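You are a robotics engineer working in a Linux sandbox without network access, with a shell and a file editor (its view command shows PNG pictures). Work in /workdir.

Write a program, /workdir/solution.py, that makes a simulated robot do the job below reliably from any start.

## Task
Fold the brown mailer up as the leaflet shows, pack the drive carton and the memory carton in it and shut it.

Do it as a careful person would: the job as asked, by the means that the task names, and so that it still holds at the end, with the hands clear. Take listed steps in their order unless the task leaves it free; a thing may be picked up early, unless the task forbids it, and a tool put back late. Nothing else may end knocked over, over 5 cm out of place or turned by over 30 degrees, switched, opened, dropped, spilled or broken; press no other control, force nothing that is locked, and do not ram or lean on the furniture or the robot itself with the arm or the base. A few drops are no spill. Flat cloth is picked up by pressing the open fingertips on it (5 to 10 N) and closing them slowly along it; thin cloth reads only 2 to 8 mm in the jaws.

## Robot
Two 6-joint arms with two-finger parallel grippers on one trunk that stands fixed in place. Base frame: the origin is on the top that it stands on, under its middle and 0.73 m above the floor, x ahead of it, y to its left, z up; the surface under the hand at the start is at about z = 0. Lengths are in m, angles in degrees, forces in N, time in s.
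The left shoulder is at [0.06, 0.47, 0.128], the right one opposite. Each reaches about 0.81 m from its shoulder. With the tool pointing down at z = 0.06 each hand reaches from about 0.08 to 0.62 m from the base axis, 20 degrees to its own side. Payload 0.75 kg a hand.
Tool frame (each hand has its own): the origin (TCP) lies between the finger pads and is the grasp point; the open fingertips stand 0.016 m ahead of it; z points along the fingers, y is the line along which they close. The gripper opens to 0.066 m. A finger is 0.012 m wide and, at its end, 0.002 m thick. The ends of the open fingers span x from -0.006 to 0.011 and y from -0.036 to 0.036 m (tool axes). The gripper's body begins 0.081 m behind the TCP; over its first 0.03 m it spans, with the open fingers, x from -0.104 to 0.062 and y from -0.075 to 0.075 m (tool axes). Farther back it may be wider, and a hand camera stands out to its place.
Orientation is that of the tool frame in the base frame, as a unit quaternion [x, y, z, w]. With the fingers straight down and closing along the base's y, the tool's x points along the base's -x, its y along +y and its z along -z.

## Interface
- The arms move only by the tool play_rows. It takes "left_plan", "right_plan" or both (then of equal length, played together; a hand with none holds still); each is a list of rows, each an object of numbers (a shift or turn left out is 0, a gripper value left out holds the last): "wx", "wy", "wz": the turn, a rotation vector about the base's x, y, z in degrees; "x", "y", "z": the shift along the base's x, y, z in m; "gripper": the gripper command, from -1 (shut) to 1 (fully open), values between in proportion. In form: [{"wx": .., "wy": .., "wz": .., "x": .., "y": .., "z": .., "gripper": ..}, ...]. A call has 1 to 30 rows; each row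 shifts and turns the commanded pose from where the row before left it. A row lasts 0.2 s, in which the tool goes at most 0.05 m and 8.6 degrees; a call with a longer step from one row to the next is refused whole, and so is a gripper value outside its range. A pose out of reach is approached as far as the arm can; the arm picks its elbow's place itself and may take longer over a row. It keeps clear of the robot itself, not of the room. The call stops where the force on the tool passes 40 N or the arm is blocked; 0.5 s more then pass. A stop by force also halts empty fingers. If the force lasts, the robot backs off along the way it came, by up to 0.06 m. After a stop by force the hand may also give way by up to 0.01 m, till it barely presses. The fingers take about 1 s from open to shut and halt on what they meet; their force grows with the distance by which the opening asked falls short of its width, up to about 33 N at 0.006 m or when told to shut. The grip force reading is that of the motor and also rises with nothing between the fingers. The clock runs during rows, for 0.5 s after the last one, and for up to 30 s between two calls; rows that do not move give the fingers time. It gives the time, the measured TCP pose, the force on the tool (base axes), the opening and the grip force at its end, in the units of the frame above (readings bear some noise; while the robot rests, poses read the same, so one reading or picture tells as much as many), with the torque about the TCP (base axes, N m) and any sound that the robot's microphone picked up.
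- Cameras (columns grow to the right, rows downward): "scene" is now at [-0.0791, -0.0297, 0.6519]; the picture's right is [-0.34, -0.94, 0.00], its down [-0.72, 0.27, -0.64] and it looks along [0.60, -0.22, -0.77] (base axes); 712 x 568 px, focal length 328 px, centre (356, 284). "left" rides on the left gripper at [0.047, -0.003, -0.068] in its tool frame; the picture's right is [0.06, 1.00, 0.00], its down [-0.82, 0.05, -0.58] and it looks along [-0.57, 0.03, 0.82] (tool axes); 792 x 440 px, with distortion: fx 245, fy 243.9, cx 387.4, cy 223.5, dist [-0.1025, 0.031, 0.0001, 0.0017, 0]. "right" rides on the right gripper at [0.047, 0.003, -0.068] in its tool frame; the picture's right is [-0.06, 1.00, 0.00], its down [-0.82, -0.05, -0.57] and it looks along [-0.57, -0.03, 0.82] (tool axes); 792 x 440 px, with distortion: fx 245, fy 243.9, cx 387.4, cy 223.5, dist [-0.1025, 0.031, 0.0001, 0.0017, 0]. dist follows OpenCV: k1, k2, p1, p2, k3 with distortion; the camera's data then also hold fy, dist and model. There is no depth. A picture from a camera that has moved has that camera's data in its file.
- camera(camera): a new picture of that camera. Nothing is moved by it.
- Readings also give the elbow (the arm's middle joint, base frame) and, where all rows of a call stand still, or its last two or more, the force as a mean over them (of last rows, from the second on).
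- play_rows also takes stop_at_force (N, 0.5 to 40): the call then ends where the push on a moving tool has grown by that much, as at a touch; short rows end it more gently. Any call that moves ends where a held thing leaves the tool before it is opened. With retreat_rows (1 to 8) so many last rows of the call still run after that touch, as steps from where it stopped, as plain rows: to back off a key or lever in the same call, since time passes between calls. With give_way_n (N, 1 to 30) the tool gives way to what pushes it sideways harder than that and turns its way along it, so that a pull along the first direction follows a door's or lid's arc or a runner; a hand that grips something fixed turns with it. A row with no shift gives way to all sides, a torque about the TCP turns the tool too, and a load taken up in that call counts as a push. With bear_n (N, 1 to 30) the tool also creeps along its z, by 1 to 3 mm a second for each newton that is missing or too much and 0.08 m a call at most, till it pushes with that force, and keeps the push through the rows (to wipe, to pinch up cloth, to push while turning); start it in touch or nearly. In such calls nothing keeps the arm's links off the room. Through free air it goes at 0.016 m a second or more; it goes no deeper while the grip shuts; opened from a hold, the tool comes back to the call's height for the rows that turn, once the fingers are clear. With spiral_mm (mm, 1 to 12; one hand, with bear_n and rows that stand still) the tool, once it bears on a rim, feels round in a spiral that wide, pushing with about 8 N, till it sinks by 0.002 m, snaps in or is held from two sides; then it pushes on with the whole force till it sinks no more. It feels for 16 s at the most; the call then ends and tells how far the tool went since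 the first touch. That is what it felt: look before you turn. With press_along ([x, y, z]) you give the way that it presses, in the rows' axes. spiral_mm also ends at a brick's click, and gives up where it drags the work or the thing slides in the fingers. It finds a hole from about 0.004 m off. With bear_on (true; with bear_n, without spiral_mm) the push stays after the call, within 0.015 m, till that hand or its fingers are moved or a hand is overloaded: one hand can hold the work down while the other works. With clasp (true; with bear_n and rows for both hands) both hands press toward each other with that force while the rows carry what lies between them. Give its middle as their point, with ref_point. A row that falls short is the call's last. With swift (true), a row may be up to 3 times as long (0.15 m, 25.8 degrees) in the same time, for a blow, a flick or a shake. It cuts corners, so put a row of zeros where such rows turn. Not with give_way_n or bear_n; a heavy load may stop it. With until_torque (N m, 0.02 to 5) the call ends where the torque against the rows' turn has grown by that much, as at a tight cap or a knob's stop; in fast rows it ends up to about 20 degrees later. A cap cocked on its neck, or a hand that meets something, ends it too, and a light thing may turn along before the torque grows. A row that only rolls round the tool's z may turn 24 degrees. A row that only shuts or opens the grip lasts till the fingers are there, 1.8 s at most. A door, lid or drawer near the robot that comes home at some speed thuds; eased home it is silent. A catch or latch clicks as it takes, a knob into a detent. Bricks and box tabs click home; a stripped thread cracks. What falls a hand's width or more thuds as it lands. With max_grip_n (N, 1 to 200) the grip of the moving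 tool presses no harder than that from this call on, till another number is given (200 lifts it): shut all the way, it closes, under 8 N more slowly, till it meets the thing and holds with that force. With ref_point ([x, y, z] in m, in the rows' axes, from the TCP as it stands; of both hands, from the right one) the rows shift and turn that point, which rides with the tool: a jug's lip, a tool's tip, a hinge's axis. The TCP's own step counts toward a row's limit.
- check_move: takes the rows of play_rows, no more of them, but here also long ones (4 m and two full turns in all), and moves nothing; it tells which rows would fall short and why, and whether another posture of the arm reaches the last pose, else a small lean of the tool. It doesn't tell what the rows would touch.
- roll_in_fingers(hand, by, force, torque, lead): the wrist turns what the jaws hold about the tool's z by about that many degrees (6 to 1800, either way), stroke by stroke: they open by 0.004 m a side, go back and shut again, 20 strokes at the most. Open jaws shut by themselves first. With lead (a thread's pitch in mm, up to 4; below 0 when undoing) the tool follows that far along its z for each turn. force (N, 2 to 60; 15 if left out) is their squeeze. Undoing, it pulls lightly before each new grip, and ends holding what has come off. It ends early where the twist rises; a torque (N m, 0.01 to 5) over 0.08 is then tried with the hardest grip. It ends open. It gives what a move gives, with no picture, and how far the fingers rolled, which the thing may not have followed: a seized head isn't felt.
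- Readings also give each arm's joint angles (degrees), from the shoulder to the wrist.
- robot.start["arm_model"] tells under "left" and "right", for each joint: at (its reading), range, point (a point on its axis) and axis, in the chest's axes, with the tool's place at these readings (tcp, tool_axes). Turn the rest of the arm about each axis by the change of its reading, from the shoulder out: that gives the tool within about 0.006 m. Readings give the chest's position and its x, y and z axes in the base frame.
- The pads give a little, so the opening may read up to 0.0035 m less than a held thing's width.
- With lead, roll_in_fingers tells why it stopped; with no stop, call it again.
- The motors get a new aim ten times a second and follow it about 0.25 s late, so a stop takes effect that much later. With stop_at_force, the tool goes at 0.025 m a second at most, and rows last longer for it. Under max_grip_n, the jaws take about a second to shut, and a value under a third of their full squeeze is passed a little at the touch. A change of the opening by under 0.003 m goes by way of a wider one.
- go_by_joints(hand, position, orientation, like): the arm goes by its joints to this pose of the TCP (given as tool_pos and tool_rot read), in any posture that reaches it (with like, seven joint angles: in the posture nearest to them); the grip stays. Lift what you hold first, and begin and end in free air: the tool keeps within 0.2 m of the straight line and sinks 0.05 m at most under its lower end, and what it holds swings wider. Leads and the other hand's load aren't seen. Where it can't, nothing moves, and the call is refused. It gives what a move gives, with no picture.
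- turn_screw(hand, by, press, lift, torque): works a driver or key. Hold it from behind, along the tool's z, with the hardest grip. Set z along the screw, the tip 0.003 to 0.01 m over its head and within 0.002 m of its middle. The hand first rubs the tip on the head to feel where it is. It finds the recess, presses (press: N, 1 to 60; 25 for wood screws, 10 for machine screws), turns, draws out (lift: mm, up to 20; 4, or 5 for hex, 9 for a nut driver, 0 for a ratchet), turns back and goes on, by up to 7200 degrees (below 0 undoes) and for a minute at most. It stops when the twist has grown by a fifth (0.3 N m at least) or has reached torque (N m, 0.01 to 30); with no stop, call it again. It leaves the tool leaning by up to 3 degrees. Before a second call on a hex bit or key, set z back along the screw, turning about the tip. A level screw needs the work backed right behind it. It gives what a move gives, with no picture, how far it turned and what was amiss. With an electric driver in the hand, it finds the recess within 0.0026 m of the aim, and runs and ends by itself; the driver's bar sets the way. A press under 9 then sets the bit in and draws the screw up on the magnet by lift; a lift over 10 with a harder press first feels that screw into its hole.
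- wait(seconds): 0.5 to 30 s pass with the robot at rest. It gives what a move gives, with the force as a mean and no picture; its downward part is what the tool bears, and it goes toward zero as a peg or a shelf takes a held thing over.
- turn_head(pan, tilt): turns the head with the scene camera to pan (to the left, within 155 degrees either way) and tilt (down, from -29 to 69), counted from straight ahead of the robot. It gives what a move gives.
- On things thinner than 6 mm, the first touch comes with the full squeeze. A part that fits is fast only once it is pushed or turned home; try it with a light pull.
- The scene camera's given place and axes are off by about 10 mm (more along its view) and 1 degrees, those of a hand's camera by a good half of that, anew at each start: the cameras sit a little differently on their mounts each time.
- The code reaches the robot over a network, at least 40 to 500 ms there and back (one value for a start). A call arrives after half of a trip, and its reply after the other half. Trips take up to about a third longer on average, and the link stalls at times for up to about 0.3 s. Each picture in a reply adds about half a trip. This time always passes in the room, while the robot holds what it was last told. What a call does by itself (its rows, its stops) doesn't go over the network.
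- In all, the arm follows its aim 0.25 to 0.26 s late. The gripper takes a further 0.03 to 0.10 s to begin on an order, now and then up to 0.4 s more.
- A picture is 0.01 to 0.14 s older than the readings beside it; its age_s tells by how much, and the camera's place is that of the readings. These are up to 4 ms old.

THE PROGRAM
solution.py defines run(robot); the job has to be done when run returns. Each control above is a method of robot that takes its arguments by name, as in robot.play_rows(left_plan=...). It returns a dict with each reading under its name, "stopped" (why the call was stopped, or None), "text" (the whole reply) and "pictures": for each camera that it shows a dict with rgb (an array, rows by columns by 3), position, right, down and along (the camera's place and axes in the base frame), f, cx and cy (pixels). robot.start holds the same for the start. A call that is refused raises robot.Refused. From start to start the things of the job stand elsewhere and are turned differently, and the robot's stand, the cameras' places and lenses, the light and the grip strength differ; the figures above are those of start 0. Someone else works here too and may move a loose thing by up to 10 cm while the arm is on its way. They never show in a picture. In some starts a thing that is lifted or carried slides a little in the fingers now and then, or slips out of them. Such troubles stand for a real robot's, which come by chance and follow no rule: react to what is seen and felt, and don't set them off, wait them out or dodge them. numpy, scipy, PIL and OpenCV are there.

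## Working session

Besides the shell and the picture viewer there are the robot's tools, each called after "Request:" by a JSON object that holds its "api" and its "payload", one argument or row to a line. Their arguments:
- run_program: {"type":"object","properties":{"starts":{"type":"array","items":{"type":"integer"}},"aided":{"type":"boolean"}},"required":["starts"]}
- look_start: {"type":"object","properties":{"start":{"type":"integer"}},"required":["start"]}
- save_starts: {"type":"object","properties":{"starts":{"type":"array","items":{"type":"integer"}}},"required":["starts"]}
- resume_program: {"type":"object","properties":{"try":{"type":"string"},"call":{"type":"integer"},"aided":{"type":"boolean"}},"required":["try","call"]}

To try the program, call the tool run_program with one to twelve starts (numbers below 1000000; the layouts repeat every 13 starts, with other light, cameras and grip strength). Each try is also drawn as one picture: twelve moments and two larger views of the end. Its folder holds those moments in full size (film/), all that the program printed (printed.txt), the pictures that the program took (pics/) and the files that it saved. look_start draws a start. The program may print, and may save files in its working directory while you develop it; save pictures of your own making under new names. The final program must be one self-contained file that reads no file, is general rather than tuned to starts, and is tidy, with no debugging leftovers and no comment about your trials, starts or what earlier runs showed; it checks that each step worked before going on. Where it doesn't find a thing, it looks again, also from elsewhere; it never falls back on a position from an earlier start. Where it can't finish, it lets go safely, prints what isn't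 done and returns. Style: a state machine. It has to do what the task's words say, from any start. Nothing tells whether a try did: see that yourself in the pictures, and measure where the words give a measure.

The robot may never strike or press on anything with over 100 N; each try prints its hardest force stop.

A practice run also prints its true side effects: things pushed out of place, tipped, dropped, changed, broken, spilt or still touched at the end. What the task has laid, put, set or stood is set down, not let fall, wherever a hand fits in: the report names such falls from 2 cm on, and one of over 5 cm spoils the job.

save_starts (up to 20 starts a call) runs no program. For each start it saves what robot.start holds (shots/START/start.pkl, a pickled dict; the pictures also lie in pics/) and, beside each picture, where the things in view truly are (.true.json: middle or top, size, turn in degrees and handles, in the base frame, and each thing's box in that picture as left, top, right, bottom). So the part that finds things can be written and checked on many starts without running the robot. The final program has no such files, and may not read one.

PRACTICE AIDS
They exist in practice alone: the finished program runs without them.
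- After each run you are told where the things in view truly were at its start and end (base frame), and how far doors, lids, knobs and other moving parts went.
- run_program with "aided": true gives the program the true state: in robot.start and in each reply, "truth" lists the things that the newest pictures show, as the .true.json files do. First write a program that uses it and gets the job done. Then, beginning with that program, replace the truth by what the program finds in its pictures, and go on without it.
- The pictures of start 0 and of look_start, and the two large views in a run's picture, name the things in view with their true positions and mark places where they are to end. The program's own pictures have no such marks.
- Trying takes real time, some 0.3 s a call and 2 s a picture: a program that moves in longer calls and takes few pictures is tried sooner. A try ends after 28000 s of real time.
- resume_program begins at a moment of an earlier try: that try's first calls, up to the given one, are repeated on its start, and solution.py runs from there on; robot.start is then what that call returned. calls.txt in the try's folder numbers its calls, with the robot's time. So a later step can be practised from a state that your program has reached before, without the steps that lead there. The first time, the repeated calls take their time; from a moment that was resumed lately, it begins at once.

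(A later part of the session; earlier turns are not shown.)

View /workdir/start0/pics/000_scene.png

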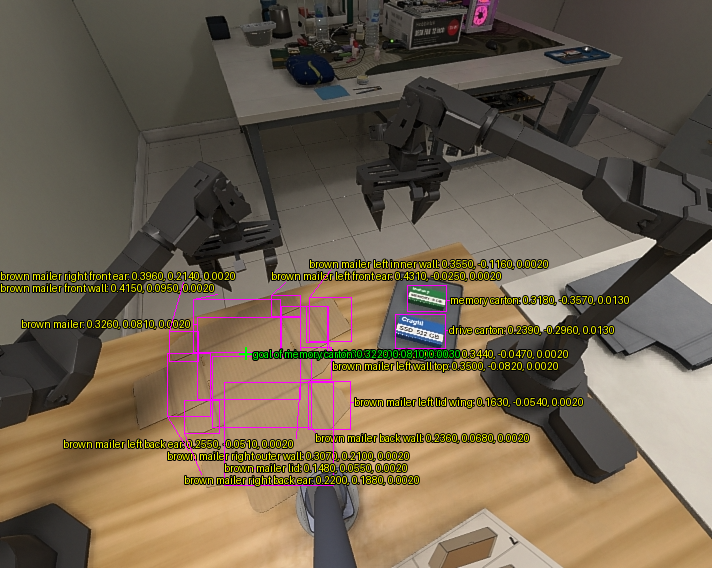

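```bash
cd /workdir; ls; ls dev; ls runs | tail -25; df -h . | tail -1; sed -n 270,348p src/see.py
```

```text
__pycache__
dev
log.txt
pics
runs
shots
solution.py
src
start0
an1.py
cal1.py
cal2.py
cal2_011_start10.pkl
cal2_011_start8.pkl
cal3.py
cal_011_start10.pkl
cal_011_start8.pkl
ci.py
col.py
cp.py
cq.py
cv.py
dry.py
earc.py
ears.py
ex1.py
ex2.py
fc.py
fe.py
final.sh
final_103.py
fit0.py
fit1.py
fits.py
fj.py
fm.py
fr1.pkl
fr1.py
fr2.py
gen_cal.py
geo.py
hf.py
hid.py
hu.py
job_087.py
job_088.py
job_092.py
job_093.py
job_095.py
job_098.py
job_100.py
job_102.py
job_v1.py
jq.py
kin.py
lb.py
lg.sh
lib0.py
lk.py
m.py
mk.sh
mos.npy
moved.py
ol.py
opt.py
rect.py
rp.py
rs.py
see_099.py
show.sh
sol_keep.py
st.py
stiff.py
tips.py
tt.py
vt.py
wingc.py
x.sh
102_start87
102_start88
102_start89
102_start90
102_start91
103_start100
103_start101
103_start92
103_start93
103_start94
103_start95
103_start96
103_start97
103_start98
103_start99
104_start102
104_start103
104_start104
104_start105
104_start106
104_start107
104_start108
104_start109
104_start110
104_start111
/dev/vda        252G  8.2G   74G  10% /
    """How far (mm) the outline of a patch is from that of a carton lying flat, and that carton's x, y and yaw."""
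    top, eye = SHELF + carton.height / 1000, view.camera[:3, 3]
    points = view.on_level(pixels, top) * 1000
    ways = np.transpose(cos_sin(np.arange(0, 360, 7.5)))
    inner = (np.abs(pixels - np.divide(view.rgb.shape[1::-1], 2)) < np.divide(view.rgb.shape[1::-1], 2) - 3).all(1)
    ways = ways[inner[(points @ ways.T).argmax(0)]]         # where the picture's border does not cut the outline
    reach = (points @ ways.T).max(0)
    corners = np.array([(x, y, 0) for x in (-0.5, 0.5) for y in (-0.5, 0.5)]) * [carton.length, carton.width, 0]

    def misses(place):
        upper = apply(turn(Z, place[2]), corners)[:, :2] + place[:2]
        lower = upper + (1000 * eye[:2] - upper) * (top - SHELF) / (eye[2] - SHELF)
        return (np.r_[upper, lower] @ ways.T).max(0) - reach

    if len(ways) < 24:
        return np.inf, None
    middle, size, yaw = cv2.minAreaRect(np.float32(points))
    fit = least_squares(misses, (*middle, yaw + 90 * (size[1] > size[0])), loss="soft_l1")
    return np.abs(fit.fun).mean(), fit.x


def find_carton(view, carton):
    """The frame of a carton's foot, x along it; None if the view does not show it lying flat."""
    misfit, place = min((fit_carton(view, carton, pixels) for pixels in carton_patches(view, carton)),
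                        key=lambda fit: fit[0], default=(np.inf, None))
    if misfit > 2 + 2500 * view.camera[2, 3] / view.picture["f"]:
        return None
    return pose(SHELF * Z) @ on_table(*place[:2] / 1000, place[2])


def nudge(values, shift, degrees):
    """A small move, from six values that count so many mm and degrees."""
    return pose(values[:3] * shift / 1000, spin(np.radians(values[3:6] * degrees)))


def fingertip_corners(views):
    """Pixels of the two corners of each open fingertip."""
    light = np.median([view.rgb.max(2) for view in views], 0).astype(np.float32)
    light = cv2.resize(light, None, fx=4, fy=4)[400:1040, 800:2340]
    dark = np.uint8(light < np.mean(np.percentile(light, [10, 70])))
    fingers = sorted(cv2.findContours(dark, cv2.RETR_EXTERNAL, cv2.CHAIN_APPROX_NONE)[0], key=cv2.contourArea)[-2:]
    if len(fingers) < 2:
        raise Failed("the fingertips do not show in the hand's pictures")
    corners = []
    for finger, inward in zip(sorted(fingers, key=lambda finger: finger[:, 0, 0].mean()), (1, -1)):
        finger = finger[:, 0] + [800, 400]
        corners += [finger[np.argmax(finger @ [0.45 * inward, -1])], finger[np.argmax(finger @ [inward, 0.1])]]
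    return (np.array(corners) + 0.5) / 4 - 0.5


class Eyes:
    """The three cameras, and what is known of their errors."""
    FINGERTIPS = np.array([(x, y, 0.016) for y in (-0.033, 0.033) for x in (0.008, -0.002)])

    def __init__(self, rig):
        self.rig = rig
        self.mounts = {hand: np.linalg.inv(arm.reading) @ camera_of(rig.robot.start["pictures"][hand])
                       for hand, arm in rig.arms.items()}
        self.errors = {name: np.eye(4) for name in ("scene", *HANDS)}

    def view(self, name):
        view = View(self.rig.call("camera", camera=name)["pictures"][name])
        view.name = name
        if name in HANDS:
            arm = self.rig.arms[name]
            view.joints = arm.solve(view.given @ np.linalg.inv(self.mounts[name]), arm.read_joints)
        view.camera = self.camera(view, {hand: arm.offset for hand, arm in self.rig.arms.items()}, self.errors)
        return view

    def camera(self, view, offsets, errors):
        if view.name not in HANDS:
            return view.given @ errors[view.name]
        tool = self.rig.arms[view.name].chain(view.joints + offsets[view.name])[0]
        return tool @ self.mounts[view.name] @ errors[view.name]

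    def calibrate(self, views, blank):
        """Finds the errors of joints and cameras from views of the flat blank, and gives its place."""
        def unpack(values):
            shape = {name: blank[name] + value * size for name, value, size in zip(("x", "y", "yaw"), values, (12, 12, 2))}
```

```bash
cd /workdir && grep -n "==\|PRINT\|!!" runs/104_start102/log.txt | cut -c1-170 | head -70; cat dev/show.sh; cat dev/st.py | head -40
```

```text
1:0 == survey clock 0
12:25 == align clock 48
24:37 == lift_ear clock 93
41:55 == raise_front clock 127
56:70 == grip_front clock 165
64:78 == raise_back clock 183
78:93 == fold_ears clock 223
88:105 == lay_back clock 257
100:116 == raise_side clock 281
105:120 == roll_inner clock 292
112:128 !! roll_inner+15 stopped in row 6 (right hand): the held thing left the tool [] [ 1.6 -0.3 -1.4] [-1.9 -3.3 -0.5]
122:140 == hand_over clock 343
125:146 !! hand_over+5  ['left hand out of reach, approached as far as the arm can: row 1 (row 1']
132:152 == fold_ears clock 369
142:167 == lay_back clock 406
147:171 == raise_side clock 415
152:177 == roll_inner clock 428
162:188 !! roll_inner+17 stopped in row 6 (left hand): the held thing left the tool [] [ 0.8 -8.5  0.1] [ 0.8 -3.8 -1.2]
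170:198 == leave_wall clock 481
176:PRINT leave_wall: the left wall springs open
177:203 == recover clock 492
181:206 == lay_back clock 499
186:210 == roll_inner clock 508
204:229 == leave_wall clock 559
210:234 == set_down clock 570
216:239 == press_tabs clock 585
224:251 !! press_tabs+8  ['heard: click, click']
235:PRINT press_tabs: the tabs of a side wall do not click
236:262 == recover clock 636
242:267 == press_tabs clock 646
259:PRINT press_tabs: the tabs of a side wall do not click
260:291 == recover clock 699
266:296 == press_tabs clock 710
284:PRINT press_tabs: the tabs of a side wall do not click
285:321 == recover clock 764
291:326 == press_tabs clock 774
309:PRINT press_tabs: the tabs of a side wall do not click
310:353 == recover clock 829
316:358 == press_tabs clock 839
333:PRINT press_tabs: the tabs of a side wall do not click
334:385 == give_up clock 893
339:PRINT Not done: drive carton, memory carton, lid wings, tuck flap, lid
340:389 == end clock 904
#!/bin/bash
# show.sh run state nth count
awk "/== $2/{c++} c>=$3{print; n++} n>$4{exit}" /workdir/runs/$1/log.txt | sed -E 's/  */ /g; s/\[ /[/g' | cut -c1-${W:-200}
import glob,re,pickle,numpy as np,sys
rows=[]
for d in sorted(sum((glob.glob('/workdir/runs/%s*'%p) for p in sys.argv[1:]),[])):
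    try: L=open(d+'/log.txt').read().split('\n')
    except: continue
    cur=None
    for l in L:
        m=re.match(r'\d+ mv seat_tabs\+(\d+) ([LR])\[(.*?)\] e\[(.*?)\] F\[(.*?)\] o([\d.]+)(?:/(\d+))?',l)
        if m:
            v=dict(p=np.array(m[3].split(),float),e=np.array(m[4].split(),float),F=np.array(m[5].split(),float),o=float(m[6]),g=float(m[7] or 0))
            if m[1]=='3': cur=dict(run=d.split('/')[-1],side=m[2],click=0); rows.append(cur)
            if cur is not None: cur[m[1]]=v
        if cur is not None and re.search(r'!! seat_tabs.*click',l): cur['click']=1
for side in 'RL':
    R=[r for r in rows if r['side']==side and '6' in r]
    f=lambda r:[r['4']['p'][0],r['4']['p'][2],r['6']['p'][2]-r['4']['p'][2],r['6']['p'][0]-r['4']['p'][0],r['3']['o'],r['3']['g'],r['4']['o'],r['4']['g'],r['6']['o'],r['4']['F'][1],r['4']['F'][2],r['6']['F'][1],r['6']['F'][2]]
    A=np.array([f(r) for r in R]); c=np.array([r['click'] for r in R])>0
    np.set_printoptions(precision=1,suppress=True,linewidth=200)
    print(side,c.sum(),len(c),'x z dz dx o3 g3 o4 g4 o6 Fy4 Fz4 Fy6 Fz6'); print('click',A[c].mean(0)); print('sd   ',A[c].std(0)); print('none ',A[~c].mean(0))
    for r,a in zip(R,A):
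        if not r['click']: print('  ',r['run'],a)
```

```bash
cd /workdir && sed -n 105,260p runs/104_start102/log.txt | sed -E 's/  */ /g; s/\[ /[/g' | cut -c1-190
```

```text
120 == roll_inner clock 292
122 mv roll_inner+6 R[-1 -191 43] e[1 1 0] F[1 -11 7] o49.5
123 mv roll_inner+10 R[-2 -120 75] e[0 1 0] F[6 -12 7] o49.5
124 mv roll_inner+12 L[57 45 38] e[26 -5 0] r[0 -3 2] F[24 -4 0] o2.5/33
125 look roll_inner+12 fit 1.19 (426 61 y3.6 t91 l0 r-0) err [-1 1 1] [0 -1 0] F=86/84 B=90/89 r.fe=90/90 r.be=90/90 r.S=90/89
126 mv roll_inner+13 R[-8 -78 63] e[-3 -1 4] F[6 -18 6] o50.0
127 look roll_inner+14 fit 1.19 (424 61 y3.5 t90 l0 r0) err [0 0 1] [0 1 0] r.top=72/67 r.in=10/18
128 !! roll_inner+15 stopped in row 6 (right hand): the held thing left the tool [] [1.6 -0.3 -1.4] [-1.9 -3.3 -0.5]
129 mv roll_inner+15 R[-12 -80 35] e[0 1 5] F[3 -10 8] o34.6
130 look roll_inner+16 fit 1.16 (428 65 y5.1 t91 l0 r0) err [0 -1 0] [-1 0 0] r.top=99/80 r.in=32/41
134 mv roll_inner+17 R[-12 -84 13] e[6 5 1] F[16 -1 10] o24.9
135 mv roll_inner+18 R[-25 -99 25] e[-7 -4 -7] F[-4 27 -11] o11.7/5
136 look roll_inner+19 fit 1.09 (428 61 y6.8 t91 l0 r-0) err [0 -3 0] [-2 0 -1] l.S=-7/0 r.top=70/78 r.in=110/100
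137 mv seat_tabs+3 R[-25 -92 29] e[-7 -4 -5] F[0 15 -4] o8.6/33
138 mv seat_tabs+4 R[-25 -92 30] e[-7 -4 -4] F[1 17 -7] o9.0/12
139 mv seat_tabs+6 R[-27 -96 28] e[-2 1 -1] F[12 -11 10] o20.1
140 mv seat_tabs+8 R[-35 -99 23] e[-11 -7 -7] F[-5 22 -6] o21.2
140 == hand_over clock 343
144 mv hand_over+2 R[-9 -95 14] e[1 -1 0] F[-1 13 -5] o24.5
145 mv hand_over+3 R[-10 -93 16] e[0 2 2] F[-1 13 -5] o8.1/33
146 !! hand_over+5 ['left hand out of reach, approached as far as the arm can: row 1 (row 1']
147 mv hand_over+5 L[38 54 16] e[-2 1 -3] r[0 -2 3] F[16 -11 -2] o52.3
148 mv hand_over+6 L[27 106 81] e[-18 9 -3] r[1 2 -1] F[-8 -9 0] o50.1
149 mv hand_over+7 L[149 229 51] e[19 -11 -3] r[-6 -7 8] F[-8 6 8] o50.1
150 look hand_over+9 fit 1.19 (432 57 y6.1 t92 l1 r0) err [-2 -1 0] [0 0 0]
151 mv hand_over+11 R[-37 -134 88] e[7 -1 -1] r[-1 0 1] F[1 -16 20] o8.1/33
152 look hand_over+12 fit 1.22 (316 1 y-0.3 t1 l1 r0) err [1 0 -2] [0 -1 0]
152 == fold_ears clock 369
155 mv push_ear+13 L[-93 128 43] e[0 1 2] F[-1 2 -10] o0.1
158 mv push_ear+15 L[-38 62 38] e[0 -1 0] F[-6 4 4] o0.1
159 mv push_ear+16 L[-22 168 45] e[3 -2 -5] F[12 -5 -7] o0.1
161 mv push_ear+13 L[84 127 38] e[-1 0 0] F[-13 6 2] o0.1
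162 mv push_ear+15 L[42 63 41] e[-3 0 0] F[-12 9 2] o0.1
163 mv push_ear+16 L[24 172 45] e[-1 2 -5] F[12 -7 -6] o0.1
164 mv fold_ears+7 L[2 210 74] e[2 5 -1] F[12 -8 -1] o65.9
166 look fold_ears+8 fit 1.17 (316 3 y-0.7 t-1 l2 r0) err [0 1 0] [1 1 0] l.S=1/0
167 mv fold_ears+12 L[40 248 126] e[0 -2 6] F[-6 3 -5] o0.2
167 == lay_back clock 406
168 mv lay_back+11 R[-14 -96 23] e[1 -2 -1] r[-1 1 -1] F[2 1 -9] o8.1/33
169 mv lay_back+12 R[16 -102 52] e[0 -5 4] r[0 0 -1] F[2 3 4] o8.1/34
170 mv lay_back+13 R[-23 -97 14] e[8 -4 1] r[-1 0 -1] F[7 5 0] o8.1/33
171 look lay_back+14 fit 1.21 (400 -2 y0.0 t87 l-0 r-0) err [0 1 0] [0 0 0]
171 == raise_side clock 415
174 mv raise_side+9 L[36 200 -26] e[1 0 -1] F[-4 -5 -8] o0.2
175 mv raise_side+11 L[44 105 88] e[7 -2 2] F[-1 11 8] o0.2
176 mv raise_side+13 L[34 175 69] e[-1 0 -1] F[-3 -9 -11] o0.2
177 look raise_side+14 fit 1.23 (398 -1 y1.6 t88 l-1 r-0) err [-1 1 0] [0 0 0] l.fe=78/87 l.S=42/42
177 == roll_inner clock 428
179 mv roll_inner+6 L[-5 193 42] e[-1 1 0] F[-8 -10 -4] o49.1
180 mv roll_inner+10 L[-3 120 68] e[1 -1 1] F[7 11 3] o48.8
181 mv roll_inner+12 R[-11 -96 15] e[7 -4 0] r[0 0 0] F[7 1 -1] o8.2/33
182 mv roll_inner+12 R[-11 -95 13] e[14 -3 -1] r[0 -1 0] F[16 0 1] o8.2/33
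183 look roll_inner+12 fit 1.17 (401 -2 y0.8 t90 l-1 r-0) err [-1 0 1] [0 0 0] l.fe=90/90 l.be=90/90 l.S=90/89
184 mv roll_inner+13 L[-4 77 64] e[1 0 5] F[9 24 4] o51.7
185 look roll_inner+14 fit 1.17 (402 -1 y0.4 t91 l-1 r-0) err [-1 2 2] [0 -1 0] l.fe=95/90 l.be=108/90 l.top=65/63 l.in=10/15
186 mv roll_inner+15 L[-9 76 41] e[2 -5 11] F[10 25 10] o38.5
187 look roll_inner+16 fit 1.22 (412 -10 y-2.5 t90 l-1 r0) err [-1 1 2] [0 0 0] l.be=112/90 l.top=82/74 l.in=22/34
188 !! roll_inner+17 stopped in row 6 (left hand): the held thing left the tool [] [0.8 -8.5 0.1] [0.8 -3.8 -1.2]
192 mv roll_inner+17 L[-18 89 11] e[0 1 -1] F[4 7 1] o23.8
193 mv roll_inner+18 L[-22 95 31] e[-4 1 -1] F[-10 -4 -5] o11.5/8
194 look roll_inner+19 fit 1.14 (411 -7 y-0.8 t90 l-1 r-0) err [-1 0 1] [-1 0 0] l.fe=90/90 l.be=92/90 l.top=69/78 l.in=107/100 r.top=74/80 r.in=106/100
195 mv seat_tabs+3 L[-22 97 29] e[-4 3 0] F[-10 -3 -3] o8.2/33
196 mv seat_tabs+4 L[-22 97 29] e[-4 3 0] F[-10 1 -1] o9.1/12
197 mv seat_tabs+6 L[-21 99 33] e[0 -2 3] F[3 29 6] o14.4
198 mv seat_tabs+8 L[-22 92 32] e[-1 -4 4] F[-7 -8 -1] o21.4
198 == leave_wall clock 481
199 mv leave_wall+2 L[-21 89 33] e[1 -8 4] F[-8 -9 -2] o55.4
200 look leave_wall+3 fit 1.21 (404 1 y0.2 t90 l-1 r-0) err [-1 -1 0] [-1 0 0]
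201 mv leave_wall+4 L[16 95 92] e[1 0 2] F[-10 2 -2] o55.4
202 mv leave_wall+5 L[72 225 57] e[12 -5 -3] F[-4 7 9] o55.4
203 look leave_wall+6 fit 1.12 (398 10 y2.0 t90 l-2 r-0) err [-2 1 1] [0 0 0] F=83/72 l.fe=82/90 l.S=53/53 l.top=45/40 l.in=?/100
PRINT leave_wall: the left wall springs open
203 == recover clock 492
204 mv withdraw+7 L[147 240 61] e[12 -4 -1] F[-8 -3 -1] o55.4
205 mv withdraw+8 L[132 279 44] e[0 0 -2] F[-8 7 8] o55.4
206 look recover+14 fit 1.07 (398 9 y1.7 t90 l-2 r-0) err [-2 -1 1] [-1 0 0] F=83/73
206 == lay_back clock 499
207 mv lay_back+11 R[3 -99 18] e[2 2 2] r[0 0 0] F[-9 5 -1] o8.5/33
208 mv lay_back+12 R[-11 -106 17] e[0 2 2] r[0 0 0] F[-10 -1 2] o8.5/33
209 mv lay_back+13 R[-23 -102 15] e[5 -1 1] r[0 0 -1] F[7 4 1] o8.5/32
210 look lay_back+14 fit 1.10 (399 -10 y-1.1 t85 l-1 r-0) err [-1 0 1] [0 0 0] F=83/73 B=87/87 l.in=64/50
210 == roll_inner clock 508
213 mv roll_inner+6 L[-4 190 42] e[0 -2 0] F[5 8 7] o48.6
214 mv roll_inner+10 L[-5 119 69] e[-1 -2 0] F[7 9 3] o48.6
215 mv roll_inner+12 R[-10 -93 18] e[6 0 2] r[0 0 0] F[7 4 0] o8.5/32
216 mv roll_inner+12 R[-12 -93 15] e[10 0 1] r[0 -1 -1] F[12 2 2] o8.5/33
217 mv roll_inner+12 R[-12 -92 14] e[13 1 1] r[1 -1 -1] F[16 -3 3] o8.5/33
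218 look roll_inner+12 fit 1.06 (398 -7 y-0.5 t91 l-1 r-0) err [-1 -1 1] [-1 -1 0] B=90/90
219 mv roll_inner+13 L[-9 80 57] e[-4 3 -2] F[5 13 1] o49.9
220 look roll_inner+14 fit 1.11 (397 -4 y0.0 t90 l-1 r-0) err [-1 2 1] [0 0 0] l.fe=90/90 l.S=90/90 l.top=45/61 l.in=64/14
221 mv roll_inner+15 L[-16 84 30] e[-4 3 0] F[6 13 5] o35.5
222 look roll_inner+16 fit 1.17 (399 -5 y-1.0 t90 l-1 r0) err [-1 1 1] [0 0 0] l.S=87/91 l.top=58/78 l.in=82/38
223 mv roll_inner+17 L[-19 89 12] e[-1 1 0] F[5 13 4] o26.1
224 mv roll_inner+18 L[-22 98 34] e[-4 4 2] F[-8 -13 -4] o11.4/3
225 look roll_inner+19 fit 1.21 (394 -0 y1.3 t90 l-1 r0) err [-2 0 0] [-1 0 0] l.S=90/90 l.top=70/78 l.in=110/100
226 mv seat_tabs+3 L[-21 96 25] e[-3 3 2] F[-1 -13 -2] o8.7/33
227 mv seat_tabs+4 L[-21 96 25] e[-3 3 2] F[-2 -13 -3] o8.8/11
228 mv seat_tabs+6 L[-20 99 31] e[1 -3 4] F[4 10 3] o14.3
229 mv seat_tabs+8 L[-26 101 25] e[-5 4 0] F[-8 -13 0] o20.2
229 == leave_wall clock 559
230 mv leave_wall+2 L[-26 101 25] e[-4 5 0] F[-9 -8 -1] o55.2
231 look leave_wall+3 fit 1.23 (392 2 y1.7 t89 l-1 r0) err [-1 0 0] [-1 1 0] l.in=108/100
232 mv leave_wall+4 L[18 92 88] e[3 -3 -2] F[-10 1 -1] o55.2
233 mv leave_wall+5 L[65 229 63] e[5 -1 3] F[-7 3 3] o55.2
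234 look leave_wall+6 fit 1.20 (393 1 y1.4 t90 l-1 r-0) err [-2 0 0] [0 0 0] F=83/75 l.S=90/90 l.top=72/79 l.in=?/59
234 == set_down clock 570
235 mv set_down+2 R[-42 -92 104] e[8 4 0] r[-1 0 -1] F[2 -14 13] o8.3/33
236 mv set_down+3 R[-11 -98 17] e[0 3 7] r[0 0 -1] F[-9 -14 0] o54.5
237 mv set_down+4 R[30 -97 75] e[-1 -1 -9] r[-1 0 0] F[-3 -2 -9] o54.5
238 mv set_down+5 R[60 -198 156] e[0 2 6] r[0 1 0] F[8 14 4] o54.5
239 look set_down+7 fit 1.27 (265 -6 y-10.0 t0 l0 r0) err [0 -1 0] [0 0 0]
239 == press_tabs clock 585
243 mv press_tabs+6 L[28 94 72] e[0 1 -4] F[7 -6 -3] o0.1
244 look press_tabs+6 fit 1.17 (264 -10 y-11.0 t0 l0 r0) err [1 -1 0] [0 0 0] B=83/83 l.fe=81/90 l.S=52/90 l.top=46/79 l.in=66/59
246 mv press_tabs+6 L[27 93 74] e[-1 0 -2] F[3 -2 7] o0.1
247 mv press_tabs+8 L[26 86 69] e[-2 -7 19] F[-2 -2 24] o0.1
248 mv press_tabs+9 L[61 190 136] e[1 0 -4] F[18 -10 1] o0.1
249 mv press_tabs+6 R[27 -93 76] e[-1 0 0] F[2 3 7] o0.1
250 look press_tabs+6 fit 1.18 (265 -10 y-11.0 t0 l0 r0) err [0 -1 0] [0 0 0]
251 !! press_tabs+8 ['heard: click, click']
251 mv press_tabs+8 R[27 -89 68] e[-1 4 18] F[5 1 36] o0.1
252 mv press_tabs+9 R[62 -190 138] e[2 0 -2] F[10 15 0] o0.1
254 mv press_tabs+6 L[18 93 76] e[0 0 0] F[-14 12 -2] o0.1
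255 look press_tabs+6 fit 1.18 (266 -8 y-11.1 t0 l0 r0) err [1 -1 0] [0 0 0] r.top=79/80
256 mv press_tabs+8 L[18 85 69] e[0 -8 19] F[9 -10 27] o0.1
257 mv press_tabs+9 L[62 190 139] e[2 0 -1] F[-1 -1 -9] o0.1
259 mv press_tabs+6 R[18 -93 75] e[0 0 -1] F[2 3 5] o0.1
260 look press_tabs+6 fit 1.19 (266 -8 y-11.0 t0 l0 r0) err [1 0 0] [0 0 0] r.in=100/100
261 mv press_tabs+8 R[17 -91 68] e[-1 2 18] F[6 0 33] o0.1
262 mv press_tabs+9 R[59 -191 138] e[-1 -1 -2] F[10 14 1] o0.1
PRINT press_tabs: the tabs of a side wall do not click
262 == recover clock 636
263 mv withdraw+7 L[82 201 213] e[3 -1 2] F[-20 9 -10] o0.1
264 mv withdraw+8 L[-40 293 189] e[-3 2 -1] F[11 -5 6] o0.1
265 mv withdraw+7 R[75 -201 205] e[1 3 -1] F[-1 0 -11] o0.1
266 mv withdraw+8 R[70 -269 192] e[-1 -1 2] F[10 10 6] o0.1
267 look recover+25 fit 1.20 (266 -6 y-11.0 t0 l0 r0) err [0 -1 0] [0 0 0]
267 == press_tabs clock 646
271 mv press_tabs+6 L[30 93 78] e[2 0 2] F[9 -7 2] o0.1
272 look press_tabs+6 fit 1.19 (266 -6 y-11.1 t0 l0 r0) err [0 -1 0] [0 0 0]
273 mv press_tabs+8 L[27 86 69] e[-1 -7 19] F[10 -8 25] o0.1
274 mv press_tabs+9 L[58 190 136] e[-2 0 -4] F[17 -9 1] o0.1
278 mv press_tabs+6 R[28 -93 76] e[0 0 0] F[1 0 -8] o0.1
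279 look press_tabs+6 fit 1.19 (266 -6 y-10.9 t0 l0 r0) err [1 -1 0] [0 0 0]
280 mv press_tabs+8 R[27 -90 69] e[-1 3 19] F[3 2 26] o0.1
281 mv press_tabs+9 R[60 -191 143] e[0 -1 3] F[10 14 1] o0.1
283 mv press_tabs+6 L[18 92 77] e[0 -1 1] F[-15 11 -2] o0.1
284 look press_tabs+6 fit 1.20 (266 -6 y-11.0 t0 l0 r0) err [0 -2 0] [0 0 0]
285 mv press_tabs+8 L[20 85 69] e[2 -8 19] F[8 -11 29] o0.1
286 mv press_tabs+9 L[64 189 138] e[4 -1 -2] F[-1 0 -8] o0.1
288 mv press_tabs+6 R[18 -93 76] e[0 0 0] F[-9 -15 -2] o0.1
289 look press_tabs+6 fit 1.19 (266 -5 y-10.9 t0 l0 r0) err [0 -1 0] [0 0 0]
290 mv press_tabs+8 R[19 -88 68] e[1 5 18] F[3 3 32] o0.1
291 mv press_tabs+9 R[61 -190 137] e[1 0 -3] F[10 14 1] o0.1
PRINT press_tabs: the tabs of a side wall do not click
291 == recover clock 699
```

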